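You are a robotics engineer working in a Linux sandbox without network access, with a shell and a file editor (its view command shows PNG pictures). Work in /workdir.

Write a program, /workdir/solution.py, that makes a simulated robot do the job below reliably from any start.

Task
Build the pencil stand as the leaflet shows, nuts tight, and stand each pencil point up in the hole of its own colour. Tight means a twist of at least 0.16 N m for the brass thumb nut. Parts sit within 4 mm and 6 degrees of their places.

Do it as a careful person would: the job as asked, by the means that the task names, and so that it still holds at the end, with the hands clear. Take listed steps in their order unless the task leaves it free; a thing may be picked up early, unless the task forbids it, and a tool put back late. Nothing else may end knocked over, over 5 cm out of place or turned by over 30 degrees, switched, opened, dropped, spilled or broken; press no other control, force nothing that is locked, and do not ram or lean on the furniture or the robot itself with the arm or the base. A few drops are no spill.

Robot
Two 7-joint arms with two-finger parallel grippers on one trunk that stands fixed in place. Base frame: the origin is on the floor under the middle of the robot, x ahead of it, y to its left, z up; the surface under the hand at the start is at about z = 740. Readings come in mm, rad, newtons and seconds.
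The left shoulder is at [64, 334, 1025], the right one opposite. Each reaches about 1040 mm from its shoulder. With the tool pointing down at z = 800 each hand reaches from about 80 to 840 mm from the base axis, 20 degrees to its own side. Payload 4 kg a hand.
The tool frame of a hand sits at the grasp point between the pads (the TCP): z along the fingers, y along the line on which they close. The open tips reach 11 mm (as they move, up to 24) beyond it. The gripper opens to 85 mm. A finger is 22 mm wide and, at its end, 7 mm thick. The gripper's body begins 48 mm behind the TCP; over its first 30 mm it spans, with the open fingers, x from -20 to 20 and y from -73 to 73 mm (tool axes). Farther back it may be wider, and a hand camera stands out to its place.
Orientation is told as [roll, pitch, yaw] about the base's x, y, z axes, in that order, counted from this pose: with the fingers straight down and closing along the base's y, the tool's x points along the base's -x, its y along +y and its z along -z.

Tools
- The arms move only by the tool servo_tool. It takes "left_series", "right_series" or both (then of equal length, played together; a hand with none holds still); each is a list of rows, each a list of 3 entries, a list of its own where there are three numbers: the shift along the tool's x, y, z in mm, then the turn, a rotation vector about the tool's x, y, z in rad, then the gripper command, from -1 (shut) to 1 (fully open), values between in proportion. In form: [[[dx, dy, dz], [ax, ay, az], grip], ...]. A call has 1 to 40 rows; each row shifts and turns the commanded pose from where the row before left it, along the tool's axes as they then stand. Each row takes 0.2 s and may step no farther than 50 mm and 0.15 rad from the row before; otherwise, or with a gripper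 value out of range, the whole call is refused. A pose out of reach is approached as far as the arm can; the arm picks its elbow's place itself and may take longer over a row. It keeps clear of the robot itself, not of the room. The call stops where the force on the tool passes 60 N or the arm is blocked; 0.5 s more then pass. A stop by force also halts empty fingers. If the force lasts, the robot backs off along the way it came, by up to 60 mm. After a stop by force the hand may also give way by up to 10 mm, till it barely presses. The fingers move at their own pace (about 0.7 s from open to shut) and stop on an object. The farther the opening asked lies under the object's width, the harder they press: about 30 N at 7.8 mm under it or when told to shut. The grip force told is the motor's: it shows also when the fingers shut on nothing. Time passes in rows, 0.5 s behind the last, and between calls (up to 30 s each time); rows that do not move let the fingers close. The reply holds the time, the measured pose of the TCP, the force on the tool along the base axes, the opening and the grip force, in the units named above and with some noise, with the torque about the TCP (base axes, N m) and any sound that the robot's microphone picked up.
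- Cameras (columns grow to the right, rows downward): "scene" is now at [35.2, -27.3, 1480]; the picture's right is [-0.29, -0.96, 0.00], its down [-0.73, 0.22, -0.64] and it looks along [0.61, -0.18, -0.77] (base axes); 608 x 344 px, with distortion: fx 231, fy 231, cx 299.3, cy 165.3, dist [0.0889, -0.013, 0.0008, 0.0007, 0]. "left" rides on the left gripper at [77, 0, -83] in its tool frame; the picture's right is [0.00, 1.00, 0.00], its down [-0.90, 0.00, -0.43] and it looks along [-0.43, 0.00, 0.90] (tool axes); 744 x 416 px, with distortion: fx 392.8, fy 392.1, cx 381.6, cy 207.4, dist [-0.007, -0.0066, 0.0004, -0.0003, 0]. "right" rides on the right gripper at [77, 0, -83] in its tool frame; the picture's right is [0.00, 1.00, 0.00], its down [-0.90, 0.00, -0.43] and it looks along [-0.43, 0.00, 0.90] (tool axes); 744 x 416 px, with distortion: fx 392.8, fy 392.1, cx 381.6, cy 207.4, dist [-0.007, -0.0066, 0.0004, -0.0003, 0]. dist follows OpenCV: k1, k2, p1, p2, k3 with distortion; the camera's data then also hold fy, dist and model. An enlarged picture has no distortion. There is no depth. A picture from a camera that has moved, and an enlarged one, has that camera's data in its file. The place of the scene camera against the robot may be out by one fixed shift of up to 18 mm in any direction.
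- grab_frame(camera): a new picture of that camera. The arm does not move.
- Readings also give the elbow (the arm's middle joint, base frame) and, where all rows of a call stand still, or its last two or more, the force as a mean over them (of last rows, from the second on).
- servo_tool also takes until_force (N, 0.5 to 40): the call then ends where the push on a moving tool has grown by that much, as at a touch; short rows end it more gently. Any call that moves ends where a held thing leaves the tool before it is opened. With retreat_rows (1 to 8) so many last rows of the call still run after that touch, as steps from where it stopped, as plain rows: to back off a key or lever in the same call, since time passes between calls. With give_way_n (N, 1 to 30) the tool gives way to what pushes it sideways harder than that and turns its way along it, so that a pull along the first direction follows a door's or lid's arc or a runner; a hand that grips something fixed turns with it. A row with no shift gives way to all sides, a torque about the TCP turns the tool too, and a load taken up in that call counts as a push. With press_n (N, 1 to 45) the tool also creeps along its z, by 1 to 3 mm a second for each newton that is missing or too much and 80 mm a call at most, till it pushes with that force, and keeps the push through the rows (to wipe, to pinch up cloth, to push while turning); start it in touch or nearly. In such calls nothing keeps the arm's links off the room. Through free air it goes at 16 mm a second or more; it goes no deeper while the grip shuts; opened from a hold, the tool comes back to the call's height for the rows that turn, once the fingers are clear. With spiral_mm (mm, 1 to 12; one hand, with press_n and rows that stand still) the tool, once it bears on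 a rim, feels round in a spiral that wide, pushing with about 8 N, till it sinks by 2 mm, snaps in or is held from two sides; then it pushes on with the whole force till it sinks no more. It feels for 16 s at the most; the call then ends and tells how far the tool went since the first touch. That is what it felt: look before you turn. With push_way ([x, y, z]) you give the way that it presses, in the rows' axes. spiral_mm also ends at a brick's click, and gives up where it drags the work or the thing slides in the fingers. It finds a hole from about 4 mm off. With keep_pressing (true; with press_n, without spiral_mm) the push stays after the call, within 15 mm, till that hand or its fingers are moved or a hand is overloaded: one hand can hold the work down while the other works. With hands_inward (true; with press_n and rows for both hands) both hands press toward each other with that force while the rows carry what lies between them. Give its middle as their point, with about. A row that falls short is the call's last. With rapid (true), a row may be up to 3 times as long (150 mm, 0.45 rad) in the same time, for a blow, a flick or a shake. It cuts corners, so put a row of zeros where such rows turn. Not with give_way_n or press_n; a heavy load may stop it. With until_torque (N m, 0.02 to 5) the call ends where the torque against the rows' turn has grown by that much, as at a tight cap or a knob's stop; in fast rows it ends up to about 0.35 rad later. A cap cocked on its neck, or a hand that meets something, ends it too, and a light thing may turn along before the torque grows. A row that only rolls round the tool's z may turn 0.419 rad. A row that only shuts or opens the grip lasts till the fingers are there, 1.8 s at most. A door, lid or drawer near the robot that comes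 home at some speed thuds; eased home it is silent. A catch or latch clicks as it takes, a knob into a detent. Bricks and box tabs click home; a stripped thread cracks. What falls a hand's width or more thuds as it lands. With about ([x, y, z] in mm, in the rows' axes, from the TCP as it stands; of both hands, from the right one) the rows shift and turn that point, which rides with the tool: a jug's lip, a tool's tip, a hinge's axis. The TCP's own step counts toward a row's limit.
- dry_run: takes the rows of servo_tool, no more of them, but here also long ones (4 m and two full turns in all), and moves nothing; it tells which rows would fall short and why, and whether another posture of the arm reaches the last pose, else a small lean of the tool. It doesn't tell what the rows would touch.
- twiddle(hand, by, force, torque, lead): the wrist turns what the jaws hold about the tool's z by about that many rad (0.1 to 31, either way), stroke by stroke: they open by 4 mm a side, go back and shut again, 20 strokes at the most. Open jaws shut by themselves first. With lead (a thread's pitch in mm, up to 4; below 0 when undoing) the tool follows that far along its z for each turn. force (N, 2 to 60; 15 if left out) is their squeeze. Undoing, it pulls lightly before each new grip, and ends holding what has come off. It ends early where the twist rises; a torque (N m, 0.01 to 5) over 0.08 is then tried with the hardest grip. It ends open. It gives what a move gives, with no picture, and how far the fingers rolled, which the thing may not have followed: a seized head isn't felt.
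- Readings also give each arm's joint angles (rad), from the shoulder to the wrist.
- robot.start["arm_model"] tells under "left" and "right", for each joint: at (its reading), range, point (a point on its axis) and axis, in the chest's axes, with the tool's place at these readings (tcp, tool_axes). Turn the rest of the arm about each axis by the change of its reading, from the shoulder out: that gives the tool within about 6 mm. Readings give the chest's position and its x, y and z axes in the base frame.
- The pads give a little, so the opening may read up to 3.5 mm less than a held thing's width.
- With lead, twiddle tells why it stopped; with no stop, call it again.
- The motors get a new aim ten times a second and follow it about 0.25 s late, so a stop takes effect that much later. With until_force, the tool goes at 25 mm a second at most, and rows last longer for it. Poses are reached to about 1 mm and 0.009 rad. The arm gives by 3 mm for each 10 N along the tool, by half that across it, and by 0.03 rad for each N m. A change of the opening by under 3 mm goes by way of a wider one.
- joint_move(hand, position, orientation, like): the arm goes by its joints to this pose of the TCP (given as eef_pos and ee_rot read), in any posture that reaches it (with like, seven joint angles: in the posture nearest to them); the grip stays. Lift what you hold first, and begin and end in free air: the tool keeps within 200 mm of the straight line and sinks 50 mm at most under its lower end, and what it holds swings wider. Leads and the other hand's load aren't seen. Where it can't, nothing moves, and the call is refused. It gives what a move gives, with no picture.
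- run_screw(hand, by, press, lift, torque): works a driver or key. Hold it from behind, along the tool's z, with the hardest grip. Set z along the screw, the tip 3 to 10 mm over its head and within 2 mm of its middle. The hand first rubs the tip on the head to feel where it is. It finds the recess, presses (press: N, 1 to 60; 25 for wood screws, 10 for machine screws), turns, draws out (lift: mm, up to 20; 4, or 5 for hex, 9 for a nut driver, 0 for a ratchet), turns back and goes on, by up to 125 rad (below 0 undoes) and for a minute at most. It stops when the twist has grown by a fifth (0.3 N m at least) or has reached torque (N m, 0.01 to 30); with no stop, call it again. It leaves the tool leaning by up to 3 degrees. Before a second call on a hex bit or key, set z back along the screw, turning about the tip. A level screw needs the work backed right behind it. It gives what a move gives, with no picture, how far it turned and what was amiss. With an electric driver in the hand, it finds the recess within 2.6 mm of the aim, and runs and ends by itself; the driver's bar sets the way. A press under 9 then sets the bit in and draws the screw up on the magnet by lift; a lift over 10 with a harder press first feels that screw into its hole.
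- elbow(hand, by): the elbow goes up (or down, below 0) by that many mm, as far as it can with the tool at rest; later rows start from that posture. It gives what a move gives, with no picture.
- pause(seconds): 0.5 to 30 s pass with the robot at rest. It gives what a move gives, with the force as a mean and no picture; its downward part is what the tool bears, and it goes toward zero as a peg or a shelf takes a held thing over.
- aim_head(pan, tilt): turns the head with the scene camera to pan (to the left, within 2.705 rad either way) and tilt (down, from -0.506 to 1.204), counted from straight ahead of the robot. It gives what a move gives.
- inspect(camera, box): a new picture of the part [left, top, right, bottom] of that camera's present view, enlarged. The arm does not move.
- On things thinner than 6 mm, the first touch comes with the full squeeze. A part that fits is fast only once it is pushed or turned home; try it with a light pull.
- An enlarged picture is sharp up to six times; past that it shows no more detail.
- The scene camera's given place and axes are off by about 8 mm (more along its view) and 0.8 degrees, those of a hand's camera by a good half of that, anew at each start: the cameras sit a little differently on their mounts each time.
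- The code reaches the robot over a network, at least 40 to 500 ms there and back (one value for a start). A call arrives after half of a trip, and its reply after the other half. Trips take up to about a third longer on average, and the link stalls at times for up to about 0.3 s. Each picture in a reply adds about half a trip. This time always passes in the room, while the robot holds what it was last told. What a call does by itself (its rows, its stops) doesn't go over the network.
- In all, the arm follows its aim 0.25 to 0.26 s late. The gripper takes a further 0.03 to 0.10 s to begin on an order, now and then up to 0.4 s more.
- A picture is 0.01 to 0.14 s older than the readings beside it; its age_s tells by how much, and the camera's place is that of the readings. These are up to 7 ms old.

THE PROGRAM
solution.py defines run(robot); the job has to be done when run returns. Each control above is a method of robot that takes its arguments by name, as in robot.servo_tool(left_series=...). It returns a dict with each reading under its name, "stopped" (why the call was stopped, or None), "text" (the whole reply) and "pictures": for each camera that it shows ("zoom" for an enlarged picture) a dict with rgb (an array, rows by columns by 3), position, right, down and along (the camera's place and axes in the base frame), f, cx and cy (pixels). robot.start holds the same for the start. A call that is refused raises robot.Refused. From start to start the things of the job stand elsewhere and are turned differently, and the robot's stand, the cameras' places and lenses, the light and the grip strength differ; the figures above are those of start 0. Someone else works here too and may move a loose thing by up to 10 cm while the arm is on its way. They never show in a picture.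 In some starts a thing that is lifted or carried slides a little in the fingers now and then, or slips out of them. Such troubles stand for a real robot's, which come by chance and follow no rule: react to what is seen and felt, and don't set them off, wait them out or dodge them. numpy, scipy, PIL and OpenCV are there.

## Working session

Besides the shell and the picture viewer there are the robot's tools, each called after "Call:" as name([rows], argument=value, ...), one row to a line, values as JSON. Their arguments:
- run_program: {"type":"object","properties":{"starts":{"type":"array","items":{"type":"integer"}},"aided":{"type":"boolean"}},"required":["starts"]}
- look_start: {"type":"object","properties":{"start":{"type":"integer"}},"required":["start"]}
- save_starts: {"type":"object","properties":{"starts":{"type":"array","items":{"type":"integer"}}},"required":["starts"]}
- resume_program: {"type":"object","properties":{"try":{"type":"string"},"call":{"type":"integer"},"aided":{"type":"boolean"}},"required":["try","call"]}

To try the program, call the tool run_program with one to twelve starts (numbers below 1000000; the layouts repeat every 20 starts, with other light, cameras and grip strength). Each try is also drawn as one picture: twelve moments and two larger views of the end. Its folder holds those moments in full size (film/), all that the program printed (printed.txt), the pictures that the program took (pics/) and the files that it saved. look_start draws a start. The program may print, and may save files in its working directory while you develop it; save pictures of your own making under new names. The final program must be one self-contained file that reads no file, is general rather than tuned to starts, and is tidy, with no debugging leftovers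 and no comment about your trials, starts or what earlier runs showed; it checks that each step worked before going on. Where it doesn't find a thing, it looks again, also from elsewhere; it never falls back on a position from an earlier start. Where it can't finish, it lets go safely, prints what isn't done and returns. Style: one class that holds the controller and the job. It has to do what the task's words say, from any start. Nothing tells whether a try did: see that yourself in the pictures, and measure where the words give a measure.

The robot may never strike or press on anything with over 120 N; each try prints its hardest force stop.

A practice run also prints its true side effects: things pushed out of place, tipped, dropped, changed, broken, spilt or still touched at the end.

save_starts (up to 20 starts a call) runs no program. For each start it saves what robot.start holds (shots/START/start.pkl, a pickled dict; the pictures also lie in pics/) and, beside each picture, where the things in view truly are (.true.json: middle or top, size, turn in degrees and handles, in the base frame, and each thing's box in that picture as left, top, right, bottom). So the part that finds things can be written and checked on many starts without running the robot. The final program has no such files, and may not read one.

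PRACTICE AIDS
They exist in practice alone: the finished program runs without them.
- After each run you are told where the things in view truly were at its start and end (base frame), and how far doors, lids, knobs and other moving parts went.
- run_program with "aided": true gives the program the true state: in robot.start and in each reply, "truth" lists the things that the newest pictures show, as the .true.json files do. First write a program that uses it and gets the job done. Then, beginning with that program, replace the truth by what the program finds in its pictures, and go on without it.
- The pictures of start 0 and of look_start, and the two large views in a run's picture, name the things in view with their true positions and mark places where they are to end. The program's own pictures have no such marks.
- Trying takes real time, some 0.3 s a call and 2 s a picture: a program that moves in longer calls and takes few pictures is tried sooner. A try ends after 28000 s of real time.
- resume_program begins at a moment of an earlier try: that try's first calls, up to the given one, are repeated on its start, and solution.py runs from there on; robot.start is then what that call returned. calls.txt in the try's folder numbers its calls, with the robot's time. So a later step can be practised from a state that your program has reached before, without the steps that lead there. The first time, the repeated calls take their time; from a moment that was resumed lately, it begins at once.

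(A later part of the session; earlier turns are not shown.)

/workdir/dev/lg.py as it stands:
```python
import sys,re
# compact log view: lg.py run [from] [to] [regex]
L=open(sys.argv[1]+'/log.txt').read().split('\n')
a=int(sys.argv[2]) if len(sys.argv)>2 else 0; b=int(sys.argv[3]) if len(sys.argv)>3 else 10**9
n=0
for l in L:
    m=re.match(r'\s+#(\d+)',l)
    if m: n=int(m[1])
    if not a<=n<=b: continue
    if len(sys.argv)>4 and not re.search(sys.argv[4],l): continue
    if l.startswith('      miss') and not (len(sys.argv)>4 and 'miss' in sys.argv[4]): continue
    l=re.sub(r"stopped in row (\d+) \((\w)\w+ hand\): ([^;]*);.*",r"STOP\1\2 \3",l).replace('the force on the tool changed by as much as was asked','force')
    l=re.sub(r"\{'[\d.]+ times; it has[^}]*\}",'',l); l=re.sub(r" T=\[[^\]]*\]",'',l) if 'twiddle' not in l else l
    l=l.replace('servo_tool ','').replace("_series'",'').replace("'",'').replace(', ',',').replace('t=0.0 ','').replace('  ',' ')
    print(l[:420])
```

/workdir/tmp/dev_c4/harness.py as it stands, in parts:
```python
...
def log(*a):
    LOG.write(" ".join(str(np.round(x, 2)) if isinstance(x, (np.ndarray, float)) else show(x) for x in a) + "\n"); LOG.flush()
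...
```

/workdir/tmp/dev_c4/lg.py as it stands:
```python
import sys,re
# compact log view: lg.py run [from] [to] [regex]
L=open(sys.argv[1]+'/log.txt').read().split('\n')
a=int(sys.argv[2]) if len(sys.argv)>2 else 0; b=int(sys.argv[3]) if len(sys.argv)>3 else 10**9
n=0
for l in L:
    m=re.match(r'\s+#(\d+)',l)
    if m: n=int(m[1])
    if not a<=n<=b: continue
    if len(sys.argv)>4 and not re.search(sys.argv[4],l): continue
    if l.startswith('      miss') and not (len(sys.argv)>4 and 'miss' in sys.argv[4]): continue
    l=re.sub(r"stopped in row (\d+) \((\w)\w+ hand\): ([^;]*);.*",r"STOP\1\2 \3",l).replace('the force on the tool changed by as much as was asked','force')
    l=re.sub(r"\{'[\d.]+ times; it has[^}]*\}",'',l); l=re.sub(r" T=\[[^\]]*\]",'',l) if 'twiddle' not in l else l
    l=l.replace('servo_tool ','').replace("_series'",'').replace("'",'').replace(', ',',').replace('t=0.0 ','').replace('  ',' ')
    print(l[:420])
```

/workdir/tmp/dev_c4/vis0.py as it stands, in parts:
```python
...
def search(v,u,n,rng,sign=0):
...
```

```bash
cd /workdir; python3 dev/lg.py runs/018_start37 78 125 | cut -c1-330
```

```text
 #78 t=147.9 {right: 1} right p=[579.9,-138.2,815.4] F=[1.0,-0.7,-0.4] w=25.5 ff=0.1 j=[0.5,0.8,0.2,1.4,-0.2,0.9,0.1] 
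 #79 t=149.1 {right: 3} right p=[580.8,-137.7,845.9] F=[0.6,0.0,-0.1] w=25.5 ff=0.1 j=[0.5,0.8,0.2,1.4,-0.2,1.0,0.1] 
 #80 inspect {camera: right,box: [34,19,744,416]} 
STAND 0.86 [ 0.23 -0.38 0.  0.12]
> attempt [ring,0,0] 
> fit [ring,0] 
> examine [<ring [609. 158.5 764. ] [0. 0. 1.] 0>] 
 #81 t=153.4 {right: 12} right p=[615.0,105.2,896.8] F=[0.2,-0.4,0.9] w=25.5 ff=0.1 j=[0.8,1.1,0.9,0.8,-1.1,1.5,-1.6] 
 #82 inspect {camera: right,box: [101,12,657,323]} 
 #83 t=159.5 {right: 15} right p=[558.2,171.2,896.2] F=[-0.9,-0.4,-0.1] w=25.5 ff=0.0 j=[0.7,1.1,-0.6,0.8,0.9,1.4,1.7] 
 #84 inspect {camera: right,box: [101,10,661,323]} 
RING [0.92,0.93] [607.82 158.26 768.41  1.23] 0.74
> gripping [<ring [607.8 158.3 764.4] [0. 0. 1.] 0>,[<ring [ 572.6 -173.7 820.3] [0. 0. 1.] 0>,<ring [ 572.6 -173.7 820.3] [0. 0. 1.] 0>,<ring [ 572.6 -173.7 820.3] [0. 0. 1.] 0>]] 
< gripping [[622.87 116.92 782.2 ],R(z=[ 0. 0. -1.],x=[0.94 0.34 0. ]),63.00,<ring [607.8 158.3 764.4] [0. 0. 1.] 0>]
> pick [<ring [607.8 158.3 764.4] [0. 0. 1.] 0>,[622.87 116.92 782.2 ],R(z=[ 0. 0. -1.],x=[0.94 0.34 0. ]),63.00,<ring [607.8 158.3 764.4] [0. 0. 1.] 0>] 
 #85 t=163.8 {right: 12} right p=[620.8,115.5,818.1] F=[-0.6,1.1,-0.7] w=62.7 ff=0.0 j=[0.8,1.3,0.8,0.4,-0.8,1.6,-0.2] 
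 #86 inspect {camera: right,box: [0,0,744,416]} 
SEEN <ring [607.5 157.8 764.4] [-0. -0. 1.] 0> 0.65 [-0.28 -0.45 0. ]
 #87 t=164.9 {right: 1} right p=[622.6,117.2,807.1] F=[-0.5,0.3,-0.6] w=62.7 ff=0.1 j=[0.8,1.3,0.8,0.4,-0.8,1.6,-0.2] 
 #88 t=167.2 {until_force: 6,right: 5} right p=[624.1,117.7,781.4] F=[-1.0,0.0,0.0] w=62.7 ff=0.0 j=[0.8,1.4,0.8,0.4,-0.8,1.5,-0.2] 
 #89 t=168.8 {right: 1} right p=[623.2,118.2,781.2] F=[-0.2,0.3,1.3] w=51.7 ff=31.5 j=[0.8,1.4,0.8,0.4,-0.8,1.5,-0.2] 
 #90 t=169.6 {right: 1} right p=[623.5,116.7,805.6] F=[0.5,-0.5,-2.0] w=51.7 ff=31.8 j=[0.8,1.3,0.8,0.3,-0.8,1.6,-0.2] 
HELD <ring [ -0.8 -44.  16.7] [-0.003 0.002 -1.  ] 0>
> insert [ring,0] 
 #91 t=172.3 {right: 10} right p=[614.1,-186.7,865.6] F=[0.2,-0.5,-0.6] w=51.7 ff=31.1 j=[0.4,0.8,0.3,1.3,-0.3,1.1,1.2] 
 #92 inspect {camera: right,box: [0,0,744,416]} 
LOAD 0.62 <ring [ -0.6 -45.2 16.5] [-0.007 0.004 -1.  ] 0> <ring [ -0.8 -44.  16.7] [-0.003 0.002 -1.  ] 0>
 #93 t=173.2 {right: 1} right p=[615.0,-186.5,858.2] F=[0.1,-0.3,-1.3] w=51.7 ff=31.8 j=[0.4,0.8,0.3,1.3,-0.3,1.1,1.2] 
ABOVE [ 0.34 -0.41 20.86]
 #94 t=175.1 {until_force: 7,right: 6} right p=[615.1,-185.7,846.6] F=[0.4,-0.6,-0.8] w=51.7 ff=31.4 j=[0.4,0.8,0.3,1.3,-0.3,1.1,1.2] 
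TOUCH [0.35 0.51 9.57]
TOUCH [0.35 0.51 9.57]
 #95 t=176.5 {until_force: 4,right: 10} right p=[615.3,-185.6,843.3] F=[0.8,-0.7,0.0] w=51.7 ff=30.8 j=[0.4,0.8,0.3,1.3,-0.3,1.1,1.2] {stopped: "STOP5r force
TOUCH [0.55 0.61 6.27]
 #96 t=177.3 {right: 1} right p=[613.6,-185.0,864.4] F=[0.1,0.4,-1.4] w=51.7 ff=32.2 j=[0.4,0.8,0.3,1.3,-0.3,1.1,1.2] 
! insert the ring did not go home
! fit the ring did not go home
! attempt the ring did not go home
> attempt [ring,0,1] 
> put_down [] 
 #97 t=178.4 {left: 3} left p=[420.0,517.6,1080.5] F=[0.9,0.4,-0.1] w=85.0 ff=0.1 j=[-1.5,0.8,-1.9,1.6,0.8,1.5,0.0] 
> set_down [[<ring [350. 80. 744.] [0. 0. 1.] 0>,<ring [350. 80. 744.] [0. 0. 1.] 0>,<ring [350. 80. 744.] [0. 0. 1.] 0>,<ring [350. 80. 744.] [0. 0. 1.] 0>,<ring [350. 80. 744.] [0. 0. 1.] 0>,<ring [350. 80. 744.] [0. 0. 1.] 0>,<ring [350. 80. 744.] [0. 0. 1.] 0>,<ring [350. 80. 744.] [0. 0. 1. 
 #98 t=181.1 {right: 10} right p=[378.6,45.9,775.8] F=[-0.4,-0.3,-1.0] w=51.7 ff=31.2 j=[1.1,0.8,0.4,1.7,-0.4,0.8,0.2] 
 #99 t=181.8 {right: 1} right p=[379.3,46.1,770.3] F=[-0.2,0.1,-0.4] w=51.7 ff=31.3 j=[1.1,0.8,0.4,1.7,-0.4,0.7,0.2] 
 #100 t=183.6 {until_force: 3,right: 9} right p=[380.0,47.6,761.4] F=[0.2,1.2,-0.5] w=51.7 ff=31.6 j=[1.1,0.8,0.4,1.7,-0.5,0.7,0.2] {stopped: "STOP6r force
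 #101 t=184.7 {right: 1} right p=[380.0,47.5,761.4] F=[0.2,0.0,1.0] w=59.3 ff=0.0 j=[1.1,0.8,0.4,1.7,-0.5,0.7,0.2] 
 #102 t=186.1 {right: 3} right p=[379.7,48.9,790.9] F=[0.1,-0.4,-0.8] w=59.3 ff=0.1 j=[1.1,0.8,0.4,1.7,-0.4,0.8,0.2] 
< set_down <ring [350. 80. 744.] [0. 0. 1.] 0>
 #103 t=190.9 {right: 20} right p=[417.2,-520.7,1082.3] F=[0.6,-0.4,0.0] w=59.3 ff=0.0 j=[0.4,0.2,1.2,1.7,-0.4,1.3,1.3] 
 #104 t=194.4 {left: 12,right: 12} left p=[462.6,248.2,1015.8] F=[0.1,0.3,0.2] w=85.0 ff=0.0 j=[-1.1,1.4,-2.1,1.9,1.0,1.2,0.8] right p=[578.8,-419.9,1010.6] F=[0.5,-1.1,-0.5] w=85.2 ff=0.0 j=[-0.5,0.9,0.1,0.9,-0.8,1.9,2.2] 
 #105 inspect {camera: left,box: [0,0,744,416]} 
 #106 inspect {camera: right,box: [0,0,744,416]} 
 #107 t=198.9 {left: 12,right: 12} left p=[500.6,43.7,1050.5] F=[0.1,-0.3,-0.1] w=85.0 ff=0.0 j=[0.3,0.4,-0.8,1.8,1.1,1.0,-1.6] right p=[558.2,-312.9,1054.3] F=[0.3,-0.5,0.4] w=85.2 ff=0.1 j=[-0.2,0.3,0.2,1.6,-0.8,1.2,2.1] 
 #108 inspect {camera: left,box: [0,0,744,416]} 
 #109 inspect {camera: right,box: [0,0,744,416]} 
> take_stock [[view,view,view,view]] 
< find_parts [<cup [553.1 -51.4 791. ] [-0.016 0.021 1.  ] 0.22>]
< find_parts [<spacer [ 539.4 -200.2 816.9] [-0.022 0.011 1.  ] 0.18>,<spacer [ 578.2 -157.1 826.1] [ 0.008 -0.174 0.985] 0.17>,<spacer [ 804.3 -287.6 804.7] [ 0.019 -0.023 1.  ] 0.12>,<spacer [ 609.9 -355.6 788.2] [0.053 0.02 0.998] 0.07>]
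< find_parts [<nut [486.  2.3 747.3] [0.01 0.065 0.998] 0.49>,<nut [802.2 61.4 746.7] [-0.949 0.005 0.315] 0.45>,<nut [629.1 36.7 753.7] [-0.02 -0.263 0.965] 0.38>,<nut [ 797.2 -326.  766.3] [-0.186 -0.091 0.978] 0.0>]
[<ring [355.  92.5 764. ] [0. 0. 1.] 0>,<cup [553.1 -51.4 791. ] [-0.016 0.021 1.  ] 0.22>,<nut [486.  2.3 747.3] [0.01 0.065 0.998] 0.49>,<nut [802.2 61.4 746.7] [-0.949 0.005 0.315] 0.45>,<nut [629.1 36.7 753.7] [-0.02 -0.263 0.965] 0.38>]
 #110 t=209.1 {left: 13} left p=[420.2,519.3,1083.1] F=[-0.4,1.0,0.1] w=85.0 ff=0.1 j=[-0.4,0.1,0.2,1.7,-0.3,1.2,1.1] 
> fit [ring,0] 
> examine [<ring [355.  92.5 764. ] [0. 0. 1.] 0>] 
 #111 t=215.0 {right: 18} right p=[374.6,44.9,897.1] F=[0.1,-0.1,1.0] w=85.2 ff=0.0 j=[1.2,0.6,0.8,1.8,-1.0,1.1,-1.2] 
 #112 inspect {camera: right,box: [106,7,665,320]} 
 #113 t=220.5 {right: 15} right p=[303.8,105.4,894.7] F=[0.4,1.1,0.2] w=85.2 ff=0.2 j=[0.9,0.7,-0.7,1.6,0.9,1.2,1.0] 
 #114 inspect {camera: right,box: [102,12,663,325]} 
RING [0.56,0.73] [343.63 78.57 752.92  1.55] 0.19
! examine the ring is not where it was
! fit the ring is not where it was
! attempt the ring is not where it was
> attempt [ring,0,2] 
> put_down [] 
 #115 t=222.3 {left: 3} left p=[420.1,518.9,1079.6] F=[0.1,-0.9,0.0] w=85.0 ff=0.0 j=[-0.4,0.1,0.2,1.7,-0.3,1.2,1.1] 
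 #116 t=227.9 {right: 21} right p=[421.0,-519.7,1081.1] F=[0.1,0.4,-0.4] w=85.2 ff=0.0 j=[-0.0,0.1,0.7,1.7,-0.3,1.3,1.2] 
 #117 t=232.0 {left: 12,right: 12} left p=[579.3,278.3,1007.5] F=[-0.6,-0.1,0.0] w=85.0 ff=0.1 j=[-0.6,0.8,-0.5,1.2,-0.5,1.5,2.0] right p=[432.9,-382.4,1009.4] F=[0.5,0.7,-0.5] w=85.2 ff=0.0 j=[-0.5,0.3,0.4,2.1,-1.0,1.4,2.4] 
 #118 inspect {camera: left,box: [0,0,744,416]} 
 #119 inspect {camera: right,box: [0,0,744,416]} 
 #120 t=238.8 {left: 13,right: 13} left p=[573.4,120.4,1072.7] F=[-0.2,0.7,-0.6] w=85.0 ff=0.0 j=[0.5,0.3,0.2,1.6,-0.3,0.8,0.5] right p=[514.4,-155.2,1054.1] F=[0.7,-0.2,-0.2] w=85.2 ff=0.1 j=[0.7,0.3,-0.1,1.7,0.7,1.0,-2.0] 
 #121 inspect {camera: left,box: [0,0,744,416]} 
 #122 inspect {camera: right,box: [0,0,744,416]} 
> take_stock [[view,view,view,view]] 
< find_parts [<cup [553.8 -52.3 791.2] [-0.005 0.004 1.  ] 0.22>]
< find_parts [<spacer [ 805.4 -291.3 804.8] [-0.567 0.007 0.823] 0.24>]
< find_parts [<nut [800.9 61.2 750.5] [ 0.039 -0.021 0.999] 0.83>,<nut [631.5 32.2 756.9] [-0.024 0.031 0.999] 0.49>,<nut [484.5  1.4 751.4] [-0.047 -0.43  0.902] 0.43>,<nut [398.4 117.8 745.8] [0.014 0.14 0.99 ] 0.25>]
[<ring [352.5 60. 764. ] [0. 0. 1.] 0>,<cup [553.8 -52.3 791.2] [-0.005 0.004 1.  ] 0.22>,<nut [800.9 61.2 750.5] [ 0.039 -0.021 0.999] 0.83>,<nut [631.5 32.2 756.9] [-0.024 0.031 0.999] 0.49>,<nut [484.5  1.4 751.4] [-0.047 -0.43  0.902] 0.43>]
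 #123 t=247.5 {left: 11} left p=[418.6,518.0,1080.3] F=[0.1,0.5,-0.1] w=85.0 ff=0.0 j=[-0.2,0.1,0.6,1.7,-0.3,1.3,1.2] 
> fit [ring,0] 
> examine [<ring [352.5 60. 764. ] [0. 0. 1.] 0>] 
 #124 t=251.6 {right: 13} right p=[368.8,12.2,898.2] F=[-0.4,-0.5,-1.1] w=85.2 ff=0.0 j=[0.4,0.5,-0.2,1.9,-0.4,0.7,-1.6] 
 #125 inspect {camera: right,box: [103,5,662,318]} 
```

View /workdir/runs/018_start24/film.png

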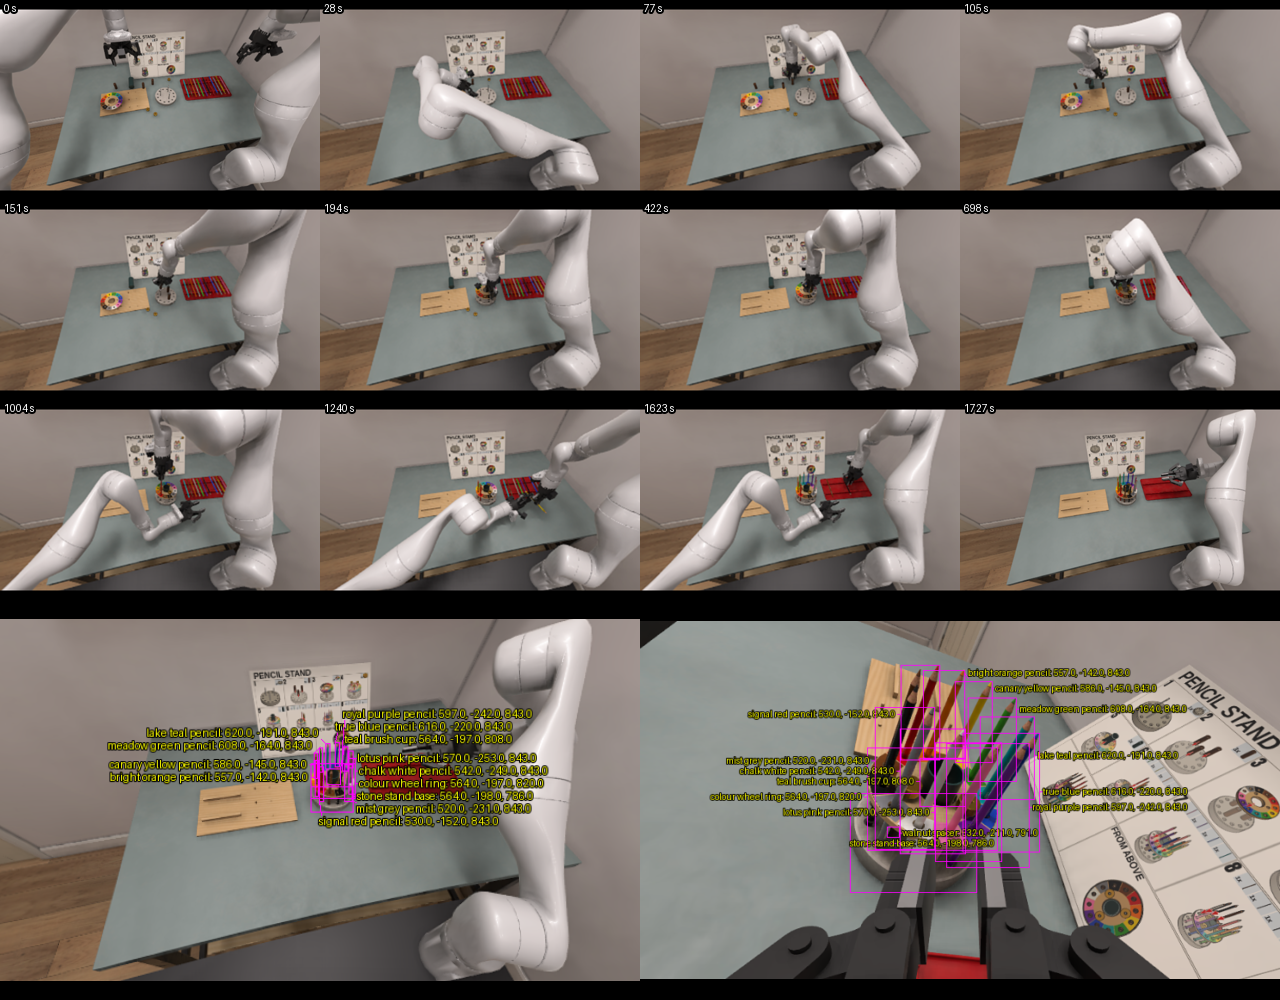

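```bash
cd /workdir; for s in 0 21 23 24 27 28 33 35 37 38 39; do echo "== $s"; python3 - <<EOF
import re
L=open('runs/018_start$s/log.txt').read().split('\n')
on=False
for l in L:
    if l.startswith('> insert [ring'): on=True
    if on and (l.startswith(('LOAD','ABOVE','TOUCH','!','     TEXT')) or 'until_force' in l or 'spiral' in l):
        print(re.sub(r' j=\[.*?\]','',l).replace('the force on the tool changed by as much as was asked','force').replace('(the readings are from after the stop); the commanded pose is now the measured one','')[:230])
    if l.startswith(('< insert','! insert')): on=False
EOF
done
```

```text
== 0
LOAD 0.7 <ring [ -1.8 -45.8  18.9] [-0.003  0.002 -1.   ] 0> <ring [  0.6 -44.   17.8] [-0.002 -0.003 -1.   ] 0>
ABOVE [-0.98 -1.08 19.59]
  #100 t=246.2 servo_tool {'until_force': 7, 'right_series': 6} right p=[629.3, -251.0, 846.5] F=[1.7, 0.2, 0.4] T=[0.02, -0.03, -0.15] w=51.8 ff=29.0 
TOUCH [ 0.28 -0.62  7.9 ]
TOUCH [ 0.28 -0.62  7.9 ]
  #101 t=248.5 servo_tool {'until_force': 4, 'right_series': 9} right p=[629.1, -251.9, 839.0] F=[0.8, 0.6, 0.1] T=[0.04, 0.0, -0.15] w=51.8 ff=29.3 {'stopped': "stopped in row 8 (right hand): force; the commanded pose now lies on
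TOUCH [ 0.33 -1.31  0.62]
== 21
LOAD 0.63 <ring [-2.8 44.2 20.4] [-0.003 -0.005 -1.   ] 0> <ring [ 0.1 44.  18.1] [-0.003 -0.002 -1.   ] 0>
ABOVE [-0.67 -0.22 20.2 ]
  #127 t=291.6 servo_tool {'until_force': 7, 'right_series': 6} right p=[610.2, -227.3, 848.8] F=[1.9, -0.1, 1.2] T=[-0.04, -0.07, 0.01] w=51.5 ff=25.8 
TOUCH [-0.2   0.28 10.56]
TOUCH [-0.2   0.28 10.56]
  #128 t=293.8 servo_tool {'until_force': 4, 'right_series': 11} right p=[610.0, -227.1, 844.8] F=[1.2, 0.2, 1.6] T=[0.0, -0.02, 0.04] w=51.5 ff=25.7 {'stopped': "stopped in row 6 (right hand): force; the commanded pose now lies o
TOUCH [-0.43  0.52  6.56]
! insert the ring did not go home
== 23
LOAD 0.68 <ring [ -2.3 -45.4  17.8] [ 0.006  0.004 -1.   ] 0> <ring [ -1.6 -44.   16.6] [ 0.003  0.002 -1.   ] 0>
ABOVE [-0.2   0.3  20.67]
  #91 t=189.8 servo_tool {'until_force': 7, 'right_series': 6} right p=[544.2, -178.7, 851.8] F=[-0.4, 0.0, -0.3] T=[-0.02, 0.05, -0.02] w=51.1 ff=26.9 {'stopped': "stopped in row 6 (right hand): force; the commanded pose now lies
TOUCH [ 1.15 -0.16 15.53]
  #92 t=194.2 servo_tool {'press_n': 8, 'spiral_mm': 2, 'push_way': [-0.003, -0.002, 1.0], 'right_series': 1} right p=[543.3, -178.5, 835.6] F=[-0.4, 0.1, 0.8] T=[0.0, -0.03, 0.03] w=51.1 ff=26.8 {'stopped': 'stopped in row 1 (rig
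     TEXT the right tool went since the first touch: [-0.5, 0.1, -15.5] | stopped in row 1 (right hand): it sank and bears again, or is held from two sides; the commanded pose is now the measured one
TOUCH [ 0.97 -1.21 -0.33]
TOUCH [ 0.97 -1.21 -0.33]
== 24
LOAD 0.67 <ring [-2.1 45.3 20.6] [ 0.007 -0.005 -1.   ] 0> <ring [-0.9 44.  18.8] [ 0.003 -0.003 -1.   ] 0>
ABOVE [-0.12  0.49 21.01]
  #96 t=191.7 servo_tool {'until_force': 7, 'right_series': 6} right p=[520.8, -206.1, 850.6] F=[0.2, 0.6, -0.3] T=[0.03, -0.01, 0.03] w=51.5 ff=22.2 
TOUCH [-0.22 -0.71 11.11]
TOUCH [-0.22 -0.71 11.11]
  #97 t=194.3 servo_tool {'until_force': 4, 'right_series': 11} right p=[520.2, -205.9, 839.3] F=[-0.1, 0.0, 1.2] T=[0.04, 0.0, -0.06] w=51.5 ff=22.7 {'stopped': "stopped in row 10 (right hand): force; the commanded pose now lies 
TOUCH [-0.79 -0.59 -0.15]
== 27
LOAD 0.66 <ring [-0.5 46.  18.3] [ 0.   -0.01 -1.  ] 0> <ring [ 1.1 44.  17.8] [ 0.002 -0.005 -1.   ] 0>
ABOVE [ 0.13  0.9  22.09]
  #128 t=273.4 servo_tool {'until_force': 7, 'right_series': 6} right p=[532.3, -183.1, 853.4] F=[-2.8, -0.3, 2.9] T=[0.06, -0.15, 0.02] w=51.4 ff=44.8 
TOUCH [ 0.69  0.86 14.46]
  #129 t=276.4 servo_tool {'press_n': 8, 'spiral_mm': 2, 'push_way': [-0.002, 0.005, 1.0], 'right_series': 1} right p=[531.8, -183.1, 839.2] F=[0.1, 1.4, 0.4] T=[-0.01, 0.07, 0.03] w=51.4 ff=45.1 {'stopped': 'stopped in row 1 (rig
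     TEXT the right tool went since the first touch: [-0.5, -0.2, -13.0] | stopped in row 1 (right hand): it sank and bears again, or is held from two sides; the commanded pose is now the measured one
TOUCH [0.22 0.61 0.63]
TOUCH [0.22 0.61 0.63]
== 28
LOAD 0.66 <ring [-2.8 46.1 18.9] [ 0.002 -0.007 -1.   ] 0> <ring [-0.5 44.  17.6] [ 0.002  0.002 -1.   ] 0>
ABOVE [-0.07 -0.2  21.14]
  #92 t=213.1 servo_tool {'until_force': 7, 'right_series': 6} right p=[606.9, -208.9, 848.0] F=[0.3, -0.3, -0.4] T=[-0.02, 0.02, -0.01] w=51.8 ff=43.3 
TOUCH [-0.77 -0.4   9.64]
TOUCH [-0.77 -0.4   9.64]
  #93 t=215.9 servo_tool {'until_force': 4, 'right_series': 10} right p=[607.1, -209.0, 838.0] F=[-0.8, 0.3, 0.3] T=[0.0, -0.01, -0.01] w=51.8 ff=42.9 {'stopped': "stopped in row 10 (right hand): force; the commanded pose now lies
TOUCH [-0.57 -0.5  -0.36]
== 33
LOAD 0.64 <ring [-2.7 45.1 19. ] [ 0.001 -0.006 -1.   ] 0> <ring [-0.3 44.  17. ] [-0.  0. -1.] 0>
ABOVE [ 0.77  0.2  21.64]
  #99 t=204.8 servo_tool {'until_force': 7, 'right_series': 6} right p=[621.4, -331.0, 848.6] F=[1.0, 0.0, -1.3] T=[-0.01, 0.03, 0.02] w=51.8 ff=37.3 
TOUCH [-0.08  2.02 10.6 ]
TOUCH [-0.08  2.02 10.6 ]
  #100 t=207.2 servo_tool {'until_force': 4, 'right_series': 11} right p=[622.2, -331.6, 837.9] F=[-0.2, 0.3, 0.5] T=[-0.03, -0.02, -0.05] w=51.8 ff=37.4 {'stopped': "stopped in row 9 (right hand): force; the commanded pose now li
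TOUCH [ 0.74  1.45 -0.02]
== 35
! insert the ring slipped out of the right hand
LOAD 0.7 <ring [-0.9 45.7 17.9] [-0.003 -0.002 -1.   ] 0> <ring [-1.4 44.  17.1] [-0.     0.002 -1.   ] 0>
ABOVE [-0.04 -0.8  20.95]
  #113 t=278.9 servo_tool {'until_force': 7, 'right_series': 6} right p=[713.1, -208.7, 848.6] F=[1.6, 0.7, -2.0] T=[-0.01, -0.11, -0.08] w=51.2 ff=33.1 
TOUCH [ 0.27  0.39 10.41]
TOUCH [ 0.27  0.39 10.41]
  #114 t=281.3 servo_tool {'until_force': 4, 'right_series': 11} right p=[713.6, -208.8, 844.1] F=[0.2, 0.9, 0.3] T=[0.03, 0.03, -0.09] w=51.2 ff=33.2 {'stopped': "stopped in row 7 (right hand): force; the commanded pose now lies 
TOUCH [0.72 0.28 6.04]
! insert the ring did not go home
== 37
LOAD 0.62 <ring [ -0.6 -45.2  16.5] [-0.007  0.004 -1.   ] 0> <ring [ -0.8 -44.   16.7] [-0.003  0.002 -1.   ] 0>
ABOVE [ 0.34 -0.41 20.86]
  #94 t=175.1 servo_tool {'until_force': 7, 'right_series': 6} right p=[615.1, -185.7, 846.6] F=[0.4, -0.6, -0.8] T=[0.0, 0.05, 0.01] w=51.7 ff=31.4 
TOUCH [0.35 0.51 9.57]
TOUCH [0.35 0.51 9.57]
  #95 t=176.5 servo_tool {'until_force': 4, 'right_series': 10} right p=[615.3, -185.6, 843.3] F=[0.8, -0.7, 0.0] T=[-0.03, -0.04, 0.01] w=51.7 ff=30.8 {'stopped': "stopped in row 5 (right hand): force; the commanded pose now lies
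TOUCH [0.55 0.61 6.27]
! insert the ring did not go home
== 38
LOAD 0.61 <ring [-0.4 44.6 21.2] [-0.012  0.004 -1.   ] 0> <ring [ 1.9 44.  20.2] [-0.     0.005 -1.   ] 0>
ABOVE [ 0.   -1.   20.82]
  #101 t=227.2 servo_tool {'until_force': 7, 'right_series': 6} right p=[621.0, -222.3, 855.6] F=[-0.2, -0.1, -0.1] T=[0.0, 0.07, -0.02] w=51.0 ff=43.1 {'stopped': "stopped in row 6 (right hand): force; the commanded pose now lies
TOUCH [ 0.23 -0.8  15.25]
  #102 t=232.2 servo_tool {'press_n': 8, 'spiral_mm': 2, 'push_way': [0.0, -0.005, 1.0], 'right_series': 1} right p=[621.0, -221.2, 838.3] F=[1.3, 0.3, 0.5] T=[-0.03, -0.02, -0.01] w=51.0 ff=42.4 {'stopped': 'stopped in row 1 (rig
     TEXT the right tool went since the first touch: [0.5, 1.3, -17.0] | stopped in row 1 (right hand): it sank and bears again, or is held from two sides; the commanded pose is now the measured one
TOUCH [-1.14 -1.21  0.31]
TOUCH [-1.14 -1.21  0.31]
== 39
LOAD 0.64 <ring [ -0.  -44.3  17.6] [-0.003  0.008 -1.   ] 0> <ring [  0.3 -44.   17. ] [ 0.001 -0.002 -1.   ] 0>
ABOVE [-0.39  0.88 20.99]
  #93 t=191.7 servo_tool {'until_force': 7, 'right_series': 6} right p=[604.1, -254.4, 846.9] F=[1.1, 0.2, -0.9] T=[0.0, -0.03, -0.05] w=51.9 ff=44.2 
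TOUCH [-0.59  0.48  9.89]
TOUCH [-0.59  0.48  9.89]
  #94 t=194.3 servo_tool {'until_force': 4, 'right_series': 10} right p=[605.3, -254.5, 837.5] F=[-0.4, -0.3, -0.9] T=[0.03, 0.03, -0.02] w=51.9 ff=44.4 {'stopped': "stopped in row 10 (right hand): force; the commanded pose now li
TOUCH [0.61 0.38 0.49]
```

```bash
cd /workdir; for s in 0 21 23 24 27 28 33 35 37 38 39; do echo "== $s"; python3 - <<EOF
import re
L=open('runs/018_start$s/log.txt').read().split('\n')
on=False;out=[]
for l in L:
    if l.startswith('> insert [') and 'ring' not in l: on=True; out=[l[9:]]
    if on and l.startswith(('ABOVE','TOUCH')):
        t=l.replace('TOUCH','').replace('  ',' ')
        if t!=out[-1]: out.append(t)
    if on and ('until_force' in l or 'spiral' in l): out.append('#'+re.search(r'#(\d+)',l)[1]+('S' if 'spiral' in l else 'F')+('!' if 'stopped' in l else ''))
    if on and l.startswith(('< insert','! insert')): on=False; print(' '.join(out), '!!!' if l[0]=='!' else '')
EOF
done
```

```text
== 0
[spacer, 0]  ABOVE [ 0.45 -1.03 71.4 ] #38F!  [ 1.95 -1.63 65.7 ] #39S!  [-0.13 0.13 -0.6 ] 
[spacer, 1]  ABOVE [ 0.04 -0.14 70.8 ] #56F!  [ 0.32 -2.34 65.91] #57S!  [ 0.53 -0.6 -0.5 ] 
[spacer, 2]  ABOVE [-0.31 0.49 69.8 ] #78F!  [-1.11 -0.11 65.5 ] #79S!  [ 0.66 -1.1 -0.71] 
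[nut, 0]  ABOVE [-0.15 0.62 13.8 ] #138F  [1.8 0.89 5.6 ] 
[nut, 1]  ABOVE [-0.08 0.04 13.2 ] #158F!  [1.22 0.14 8.1 ] #159S  [1.06 0.31 6.9 ] 
[nut, 2]  ABOVE [-0.48 0.7 13.22] #178F  [0.59 0.42 5.9 ] 
[cup, 0]  ABOVE [-0.72 -0.46 63.08] #199F  [-0.81 -0.53 51.69] #200F #201F!  [ 0.88 -1.56 0.28] 
== 21
[spacer, 0]  ABOVE [ 0.2  0.34 71.5 ] #36F  [-0.15 0.63 59.1 ] #37F #38F!  [-0.85 0.63 -0.1 ] 
[spacer, 1]  ABOVE [ 0.31 0.78 71.59] #56F  [ 1.81 0.58 61.19] #57F #58F!  [ 0.66 0.57 -0.01] 
[spacer, 2]  ABOVE [-0.35 -1.07 70.44] #75F  [ 0.09 -0.33 60.08] #76F! #77F!  [ 0.53 -0.18 34.78] !!!
[spacer, 2]  ABOVE [-0.19 0.88 71.1 ] #107F!  [-0.19 2.08 65.8 ] #108S  [ 0.18 -0.12 2.12] #109F!  [-0.04 -0.13 -0.18] 
== 23
[spacer, 0]  ABOVE [-0.69 0.66 70.1 ] #36F!  [-0.69 -0.54 65.7 ] #37S!  [-2.37 -0.94 -0.41] 
[spacer, 1]  ABOVE [ 0.73 -0.8 70.4 ] #55F!  [ 0.03 -1.5 65.7 ] #56S!  [-0.48 0.12 -0.4 ] 
[spacer, 2]  ABOVE [ 0.69 -0.53 71.5 ] #73F!  [ 0.89 -1.33 65.5 ] #74S!  [-0.81 -1.34 0.22] 
[nut, 0]  ABOVE [ 0.01 -0.62 12. ] #109F!  [ 0.21 -0.12 5.8 ] 
[nut, 1]  ABOVE [ 0.47 0.19 13.3 ] #130F!  [ 0.88 -0.55 5.8 ] 
[nut, 2]  ABOVE [ 1.18 -1.18 13.2 ] #153F!  [ 0.03 -0.66 5.7 ] 
[nut, 2]  ABOVE [-0.64 -0.59 12.23] #183F!  [-0.02 -0.49 8.84] #184S  [2.72 1.76 5.42] 
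[cup, 0]  ABOVE [ 0.67 0.11 63.2 ] #203F  [-0.93 -0.49 50.9 ] #204F #205F!  [-0.53 0.27 -0. ] 
== 24
[spacer, 0]  ABOVE [ 0.19 -0.47 71.1 ] #37F!  [ 0.48 -0.09 64.3 ] #38S!  [-0.84 0.66 -0.5 ] 
[spacer, 1]  ABOVE [-0.21 0.46 70.9 ] #55F  [-1.65 0.93 60.4 ] #56F #57F!  [0.08 1.18 0.3 ] 
[spacer, 2]  ABOVE [-0.34 0.31 72. ] #75F  [-0.83 0.08 62.4 ] #76F #77F!  [-1.33 0.28 0.1 ] 
[nut, 0]  ABOVE [-0.16 0.15 13.4 ] #114F!  [-0.46 -0.25 5.7 ] 
[nut, 1]  ABOVE [-1.15 -1.  13.3 ] #135F!  [-0.65 -0.22 7.5 ] #136S  [1.23 0.51 3.9 ] 
[nut, 2]  ABOVE [ 0.5 -0.18 12.6 ] #156F  [1.51 0.59 6. ] 
[cup, 0]  ABOVE [ 0.76 0.31 63.3 ] #208F  [ 0.46 1.28 51.9 ] #209F #210F!  [ 0.86 1.71 -0.1 ] 
== 27
[spacer, 0]  ABOVE [-0.17 1.1 71.3 ] #37F  [-1.07 1.  60.6 ] #38F #39F!  [-0.24 1.09 -0.1 ] 
[spacer, 1]  ABOVE [-0.28 0.04 71.64] #56F!  [ 0.02 -0.18 65.02] #57S!  [-1.61 -2.02 54.89] #58F! #59F!  [-1.21 -1.82 41.29] !!!
[spacer, 1]  ABOVE [-0.15 -0.14 70.6 ] #89F!  [ 1.55 -0.14 65.6 ] #90S!  [-0.66 0.79 -0.3 ] 
[spacer, 2]  ABOVE [ 0.32 -0.88 71. ] #107F  [ 0.13 -0.53 60.5 ] #108F #109F!  [-0.08 -0.28 -0.2 ] 
[nut, 0]  ABOVE [-0.42 0.41 12.3 ] #162F!  [-0.68 0.74 6.01] 
[nut, 1]  ABOVE [-0.  0.29 14.1 ] #184F  [0.56 0.3 6.3 ] 
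[nut, 2]  ABOVE [-0.39 -0.61 13.01] #219F!  [ 0.71 -0.61 8.01] #220S  [1.46 0.83 5.7 ] 
[cup, 0]  ABOVE [-0.07 0.08 62. ] #241F  [ 0.1 -0.72 50.1 ] #242F #243F!  [ 0.5 -0.58 0.2 ] 
== 28
[spacer, 0]  ABOVE [-0.84 -0.08 70.4 ] #36F!  [-0.13 -0.73 66.1 ] #37S!  [-0.73 0.7  0.1 ] 
[spacer, 1]  ABOVE [ 0.85 -0.23 71.7 ] #54F  [ 0.75 0.07 60.8 ] #55F #56F!  [0.25 0.17 0.1 ] 
[spacer, 2]  ABOVE [ 0.4 -0.98 71.2 ] #73F  [ 0.52 0.27 60. ] #74F #75F!  [ 0.02 -0.03 0.2 ] 
[nut, 0]  ABOVE [-0.03 -0.07 13.2 ] #111F!  [-0.33 -0.17 7.9 ] #112S  [1.4 0.63 4.8 ] 
[nut, 1]  ABOVE [ 0.08 0.19 13. ] #131F!  [-0.66 -0.13 7.9 ] #132S  [1.21 1.4 5.41] 
[nut, 2]  ABOVE [ 0.39 1.14 12.8 ] #151F!  [0.31 1.32 5.8 ] 
[cup, 0]  ABOVE [ 0.55 -0.54 62.99] #192F  [-0.07 -0.45 52.11] #193F #194F!  [ 0.26 -0.14 0.21] 
== 33
[spacer, 0]  ABOVE [ 1.28 0.38 71. ] #38F!  [ 3.93 -0.57 65.3 ] #39S  [ 0.9  0.57 -0.33] 
[spacer, 1]  ABOVE [-1.61 0.19 70.79] #58F  [-1.26 1.63 61.19] #59F #60F!  [-1.72 1.71 -0.9 ] 
[spacer, 2]  ABOVE [-0.69 0.  70.3 ] #79F  [-0.2 -0.51 59.4 ] #80F #81F!  [-0.3 -0.26 -0.3 ] 
[nut, 0]  ABOVE [ 0.59 -0.1 12.99] #135F!  [-0.11 -0.22 9.39] #136S  [-0.11 -0.31 8.99] #137S  [0.9 3.52 7.69] 
[nut, 1]  ABOVE [-0.56 0.21 13.3 ] #156F!  [-1.5 -0.7  8.21] #157S  [-8.01 -1.02 3.31] 
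== 35
[spacer, 0]  ABOVE [ 0.32 -0.34 71.3 ] #36F  [ 0.36 0.13 61.2 ] #37F #38F!  [ 0.83 -0.17 -2.1 ] 
[spacer, 1]  ABOVE [ 0.06 -0.05 70.81] #56F  [-0.14 -0.5 60.51] #57F #58F!  [-0.59 -0.28 -0.18] 
[spacer, 2]  ABOVE [-0.42 1.  71.5 ] #75F  [ 0.07 1.3 65.7 ] #76S  [ 0.26 -1.01 -0.7 ] 
== 37
[spacer, 0]  ABOVE [ 0.54 -0.76 71.09] #37F  [-0.36 0.34 61.09] #38F #39F!  [-0.38 0.13 -0.11] 
[spacer, 1]  ABOVE [-0.8  0.65 71.49] #56F  [-0.4 -0.45 59.49] #57F #58F!  [-0.11 -0.21 -0.31] 
[spacer, 2]  ABOVE [ 0.05 -0.02 71.4 ] #75F  [ 0.45 -0.12 61.4 ] #76F #77F!  [ 0.76 -0.33 0.19] 
== 38
[spacer, 0]  ABOVE [-0.22 -0.62 71.4 ] #37F  [ 0.9 -0.63 58.4 ] #38F #39F!  [ 0.67 0.03 -0. ] 
[spacer, 1]  ABOVE [-0.65 -1.49 71. ] #58F!  [-1.1 -1.18 65.79] #59S!  [ 0.09 0.71 -0.1 ] 
[spacer, 2]  ABOVE [-0.94 -0.16 71.19] #79F!  [-1.34 -1.06 65.89] #80S!  [-0.17 0.75 -1.01] 
[nut, 0]  ABOVE [ 0.56 0.01 14.1 ] #119F!  [ 1.07 -0.82 8. ] #120S  [-0.36 0.11 5.21] 
[nut, 1]  ABOVE [-1.45 0.22 12.92] #177F!  [-1.25 0.19 5.81] 
[nut, 2]  ABOVE [ 0.23 -0.31 12.71] #212F!  [ 0.13 -1.31 8.31] #213S  [-1.45 4.02 5.41] 
== 39
[spacer, 0]  ABOVE [-0.23 0.01 70.9 ] #36F  [-0.23 0.31 60.3 ] #37F #38F!  [ 0.27 0.21 -0.4 ] 
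[spacer, 1]  ABOVE [-0.07 -0.58 70.99] #55F  [-0.27 0.12 60.59] #56F #57F!  [-0.07 0.12 -0.31] 
[spacer, 2]  ABOVE [-0.19 -0.25 70.8 ] #74F  [-0.59 -0.05 61.1 ] #75F #76F!  [-0.29 0.15 -0.5 ] 
[nut, 0]  ABOVE [-0.6 -0.43 12.6 ] #113F  [ 0.2 -0.63 5.4 ] 
[nut, 1]  ABOVE [-0.85 0.21 12.8 ] #132F!  [0.25 0.61 7.8 ] #133S  [ 1.24 -0.14 5.3 ] 
[nut, 2]  ABOVE [-0.08 -0.07 13.6 ] #153F!  [-0.18 -0.07 8. ] #154S  [ 0.72 -0.19 5. ] 
[cup, 0]  ABOVE [-0.43 0.74 62.91] #173F  [-0.78 0.65 52.01] #174F #175F!  [0.39 0.78 0.1 ] 
```

```bash
cd /workdir; grep -E "^  #(7[3-8]|12[5-9]|13[0-9]) |^TOUCH|^!" runs/018_start21/log.txt | sed -e 's/the force on the tool changed by as much as was asked/force/' -e 's/; the commanded.*//' | cut -c1-300 | sed -n 7,60p; echo; grep -E "^  #(5[4-9]|60) " runs/018_start27/log.txt | sed -e 's/the force on the tool changed by as much as was asked/force/' -e 's/; the commanded.*//' | cut -c1-330; python3 dev/lg.py runs/018_start21 128 134 '^>|^<|^!' | cut -c1-200
```

```text
  #73 t=0.0 inspect {'camera': 'right', 'box': [132, 107, 683, 416]} {'1.33 times; it has an f, cx and cy of its own': ''}
  #74 t=168.1 servo_tool {'right_series': 1} right p=[629.0, -155.4, 882.4] F=[1.0, -0.2, 0.2] T=[-0.02, 0.0, -0.01] w=16.9 ff=25.8 j=[1.2, 1.0, 0.8, 1.5, 0.4, 0.8, -1.8] 
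  #75 t=170.1 servo_tool {'until_force': 7, 'right_series': 6} right p=[629.5, -154.7, 872.1] F=[-1.6, 1.1, 1.7] T=[0.09, 0.07, 0.03] w=16.9 ff=25.6 j=[1.2, 1.1, 0.8, 1.5, 0.4, 0.8, -1.8] 
TOUCH [ 0.09 -0.33 60.08]
TOUCH [ 0.09 -0.33 60.08]
  #76 t=171.7 servo_tool {'until_force': 8, 'right_series': 11} right p=[629.9, -154.9, 867.6] F=[0.9, 0.9, 0.8] T=[-0.01, -0.01, 0.0] w=16.9 ff=25.7 j=[1.2, 1.1, 0.8, 1.5, 0.4, 0.8, -1.8] {'stopped': "stopped in row 3 (right hand): force
  #77 t=175.7 servo_tool {'until_force': 4, 'right_series': 40} right p=[630.0, -154.5, 846.8] F=[-2.0, 2.1, -0.4] T=[0.06, 0.05, -0.01] w=16.9 ff=26.3 j=[1.2, 1.1, 0.8, 1.5, 0.3, 0.8, -1.8] {'stopped': "stopped in row 16 (right hand): force
TOUCH [ 0.53 -0.18 34.78]
  #78 t=177.7 servo_tool {'right_series': 2} right p=[632.2, -155.1, 891.2] F=[0.3, 0.2, -0.1] T=[0.01, 0.04, 0.0] w=16.4 ff=25.7 j=[1.2, 1.0, 0.8, 1.5, 0.4, 0.8, -1.8] 
! insert the spacer did not go home
! fit the spacer did not go home
! attempt the spacer did not go home
TOUCH [-0.19  2.08 65.8 ]
TOUCH [ 0.18 -0.12  2.12]
TOUCH [-0.04 -0.13 -0.18]
  #125 t=288.5 servo_tool {'right_series': 1} right p=[610.1, -227.4, 857.6] F=[-0.1, 0.8, 0.0] T=[-0.01, 0.02, 0.01] w=51.5 ff=25.3 j=[0.2, 0.8, -0.0, 1.4, 0.0, 1.0, 1.9] 
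  #126 t=289.6 servo_tool {'right_series': 1} right p=[609.8, -227.7, 858.7] F=[0.2, 0.2, -1.4] T=[-0.01, 0.05, 0.0] w=51.5 ff=25.7 j=[0.2, 0.8, -0.0, 1.3, 0.0, 1.0, 1.9] 
  #127 t=291.6 servo_tool {'until_force': 7, 'right_series': 6} right p=[610.2, -227.3, 848.8] F=[1.9, -0.1, 1.2] T=[-0.04, -0.07, 0.01] w=51.5 ff=25.8 j=[0.2, 0.8, -0.0, 1.4, 0.0, 1.0, 1.9] 
TOUCH [-0.2   0.28 10.56]
TOUCH [-0.2   0.28 10.56]
  #128 t=293.8 servo_tool {'until_force': 4, 'right_series': 11} right p=[610.0, -227.1, 844.8] F=[1.2, 0.2, 1.6] T=[0.0, -0.02, 0.04] w=51.5 ff=25.7 j=[0.2, 0.8, -0.0, 1.4, 0.0, 1.0, 1.9] {'stopped': "stopped in row 6 (right hand): force
TOUCH [-0.43  0.52  6.56]
  #129 t=294.9 servo_tool {'right_series': 1} right p=[609.2, -228.9, 865.2] F=[-0.1, -0.4, 0.0] T=[-0.02, -0.01, -0.02] w=51.5 ff=25.8 j=[0.2, 0.7, -0.0, 1.4, 0.0, 1.0, 1.9] 
! insert the ring did not go home
! fit the ring did not go home
! attempt the ring did not go home
  #130 t=296.3 servo_tool {'left_series': 3} left p=[420.9, 519.6, 1080.5] F=[0.0, -0.1, -1.0] T=[-0.02, 0.01, 0.0] w=85.0 ff=0.0 j=[-0.5, 0.1, 0.2, 1.7, -0.3, 1.2, 1.1] 
  #131 t=300.5 servo_tool {'right_series': 14} right p=[548.3, -504.1, 784.1] F=[-0.6, -1.3, 10.7] T=[0.14, 0.02, 0.02] w=51.5 ff=26.1 j=[0.0, 0.9, 0.6, 1.6, -0.6, 0.9, 0.4] 
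  #132 t=301.5 servo_tool {'right_series': 1} right p=[549.3, -503.6, 783.7] F=[-6.0, -4.6, 34.0] T=[0.42, 0.21, -0.01] w=51.5 ff=25.6 j=[0.0, 0.9, 0.6, 1.6, -0.6, 0.9, 0.4] 
  #133 t=302.6 servo_tool {'right_series': 1} right p=[549.7, -503.2, 783.5] F=[-10.1, -7.1, 51.2] T=[0.86, 0.17, 0.03] w=51.5 ff=26.1 j=[-0.0, 0.9, 0.6, 1.6, -0.6, 0.9, 0.4] 
  #134 t=303.7 servo_tool {'right_series': 1} right p=[550.0, -505.8, 783.6] F=[-0.8, -0.4, 5.0] T=[0.18, -0.05, 0.01] w=52.1 ff=13.2 j=[-0.0, 0.9, 0.6, 1.6, -0.6, 0.9, 0.4] {'stopped': 'stopped in row 1 (right hand): the force on the tool passed its limit at 64 N (the readings are from after the st
! set_down the right hand was stopped: stopped in row 1 (right hand): the force on the tool passed its limit at 64 N (the readings are from after the stop)
! put_down the right hand was stopped: stopped in row 1 (right hand): the force on the tool passed its limit at 64 N (the readings are from after the stop)
! attempt the right hand was stopped: stopped in row 1 (right hand): the force on the tool passed its limit at 64 N (the readings are from after the stop)
  #135 t=304.7 servo_tool {'left_series': 1} left p=[420.5, 520.0, 1080.6] F=[0.5, 0.2, -0.3] T=[0.02, 0.03, 0.02] w=85.0 ff=0.0 j=[-0.5, 0.1, 0.2, 1.7, -0.3, 1.2, 1.1] {'stops so far': '1, the hardest at 64 N'}
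  #136 t=306.2 servo_tool {'right_series': 3} right p=[549.9, -515.6, 782.0] F=[-3.6, 5.5, 11.9] T=[-0.29, 0.12, -0.12] w=52.1 ff=24.7 j=[-0.0, 0.9, 0.6, 1.6, -0.6, 0.9, 0.4] {'stops so far': '1, the hardest at 64 N'}
  #137 t=307.2 servo_tool {'right_series': 1} right p=[550.1, -516.2, 780.8] F=[-5.1, 13.3, 27.3] T=[-0.65, 0.16, -0.19] w=52.1 ff=24.9 j=[-0.0, 0.9, 0.6, 1.6, -0.6, 0.9, 0.4] {'stops so far': '1, the hardest at 64 N'}
  #138 t=308.3 servo_tool {'right_series': 1} right p=[550.5, -517.1, 779.7] F=[-5.7, 17.1, 38.7] T=[-0.34, 0.18, -0.18] w=52.3 ff=25.6 j=[-0.0, 0.9, 0.6, 1.6, -0.6, 0.9, 0.4] {'stops so far': '1, the hardest at 64 N'}
  #139 t=309.3 servo_tool {'right_series': 1} right p=[550.1, -518.5, 779.0] F=[-6.3, 17.9, 51.7] T=[-0.07, 0.15, -0.16] w=55.1 ff=24.5 j=[-0.1, 0.9, 0.6, 1.6, -0.6, 0.9, 0.4] {'stops so far': '1, the hardest at 64 N'}
! fit no ring is to be seen
! attempt no ring is to be seen
! fit no ring is to be seen
! attempt no ring is to be seen
! fit no ring is to be seen
! attempt no ring is to be seen
! fit no ring is to be seen
! attempt no ring is to be seen

  #54 t=0.0 inspect {'camera': 'right', 'box': [83, 102, 644, 416]} {'1.31 times; it has an f, cx and cy of its own': ''}
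  #55 t=125.2 servo_tool {'right_series': 1} right p=[570.5, -258.7, 883.0] F=[0.2, -0.1, 0.3] T=[0.03, 0.01, -0.02] w=16.9 ff=44.6 j=[-1.0, 1.2, -1.1, 1.6, -0.0, 0.8, 1.7] 
  #56 t=127.1 servo_tool {'until_force': 7, 'right_series': 6} right p=[570.8, -258.9, 876.4] F=[0.5, -0.6, 1.0] T=[0.0, -0.01, -0.02] w=16.9 ff=44.9 j=[-1.0, 1.2, -1.1, 1.6, -0.0, 0.8, 1.7] {'stopped': "stopped in row 6 (right hand): force
  #57 t=132.2 servo_tool {'press_n': 8, 'spiral_mm': 2, 'push_way': [-0.8643, -0.0002, 0.503], 'right_series': 1} right p=[568.9, -261.1, 865.9] F=[0.6, 0.3, 0.2] T=[0.0, -0.03, -0.01] w=16.9 ff=45.0 j=[-1.0, 1.3, -1.1, 1.6, -0.0, 0.8, 1.7] {'stopped': 'stopped in row 1 (right hand): it sank and bears again, or is held from two 
  #58 t=133.3 servo_tool {'until_force': 8, 'right_series': 10} right p=[569.4, -261.1, 865.5] F=[0.5, 0.2, 0.4] T=[0.01, 0.01, 0.01] w=16.9 ff=44.6 j=[-1.0, 1.3, -1.1, 1.6, -0.0, 0.8, 1.7] {'stopped': "stopped in row 3 (right hand): force
  #59 t=136.3 servo_tool {'until_force': 4, 'right_series': 40} right p=[569.3, -260.9, 852.3] F=[0.4, -0.1, -0.5] T=[0.0, 0.0, -0.04] w=16.9 ff=44.5 j=[-1.0, 1.3, -1.1, 1.6, 0.0, 0.8, 1.7] {'stopped': "stopped in row 11 (right hand): force
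  #60 t=137.4 servo_tool {'right_series': 2} right p=[568.6, -260.6, 890.2] F=[0.2, -0.4, 0.1] T=[0.01, -0.02, 0.0] w=16.3 ff=44.5 j=[-1.0, 1.2, -1.1, 1.6, -0.0, 0.8, 1.7] 
! insert the ring did not go home
! fit the ring did not go home
! attempt the ring did not go home
> attempt [ring,0,1] 
> put_down [] 
> set_down [[<ring [ 530. -540. 744.] [0. 0. 1.] 0>,<ring [ 530. -540. 744.] [0. 0. 1.] 0>,<ring [ 530. -540. 744.] [0. 0. 1.] 0>,<ring [ 530. -540. 744.] [0. 0. 1.] 0>,<ring [ 530. -540. 744.] [0. 0.
! set_down the right hand was stopped: STOP1r the force on the tool passed its limit at 64 N (the readings are from after the stop)
! put_down the right hand was stopped: STOP1r the force on the tool passed its limit at 64 N (the readings are from after the stop)
! attempt the right hand was stopped: STOP1r the force on the tool passed its limit at 64 N (the readings are from after the stop)
> attempt [ring,0,2] 
> put_down [] 
```

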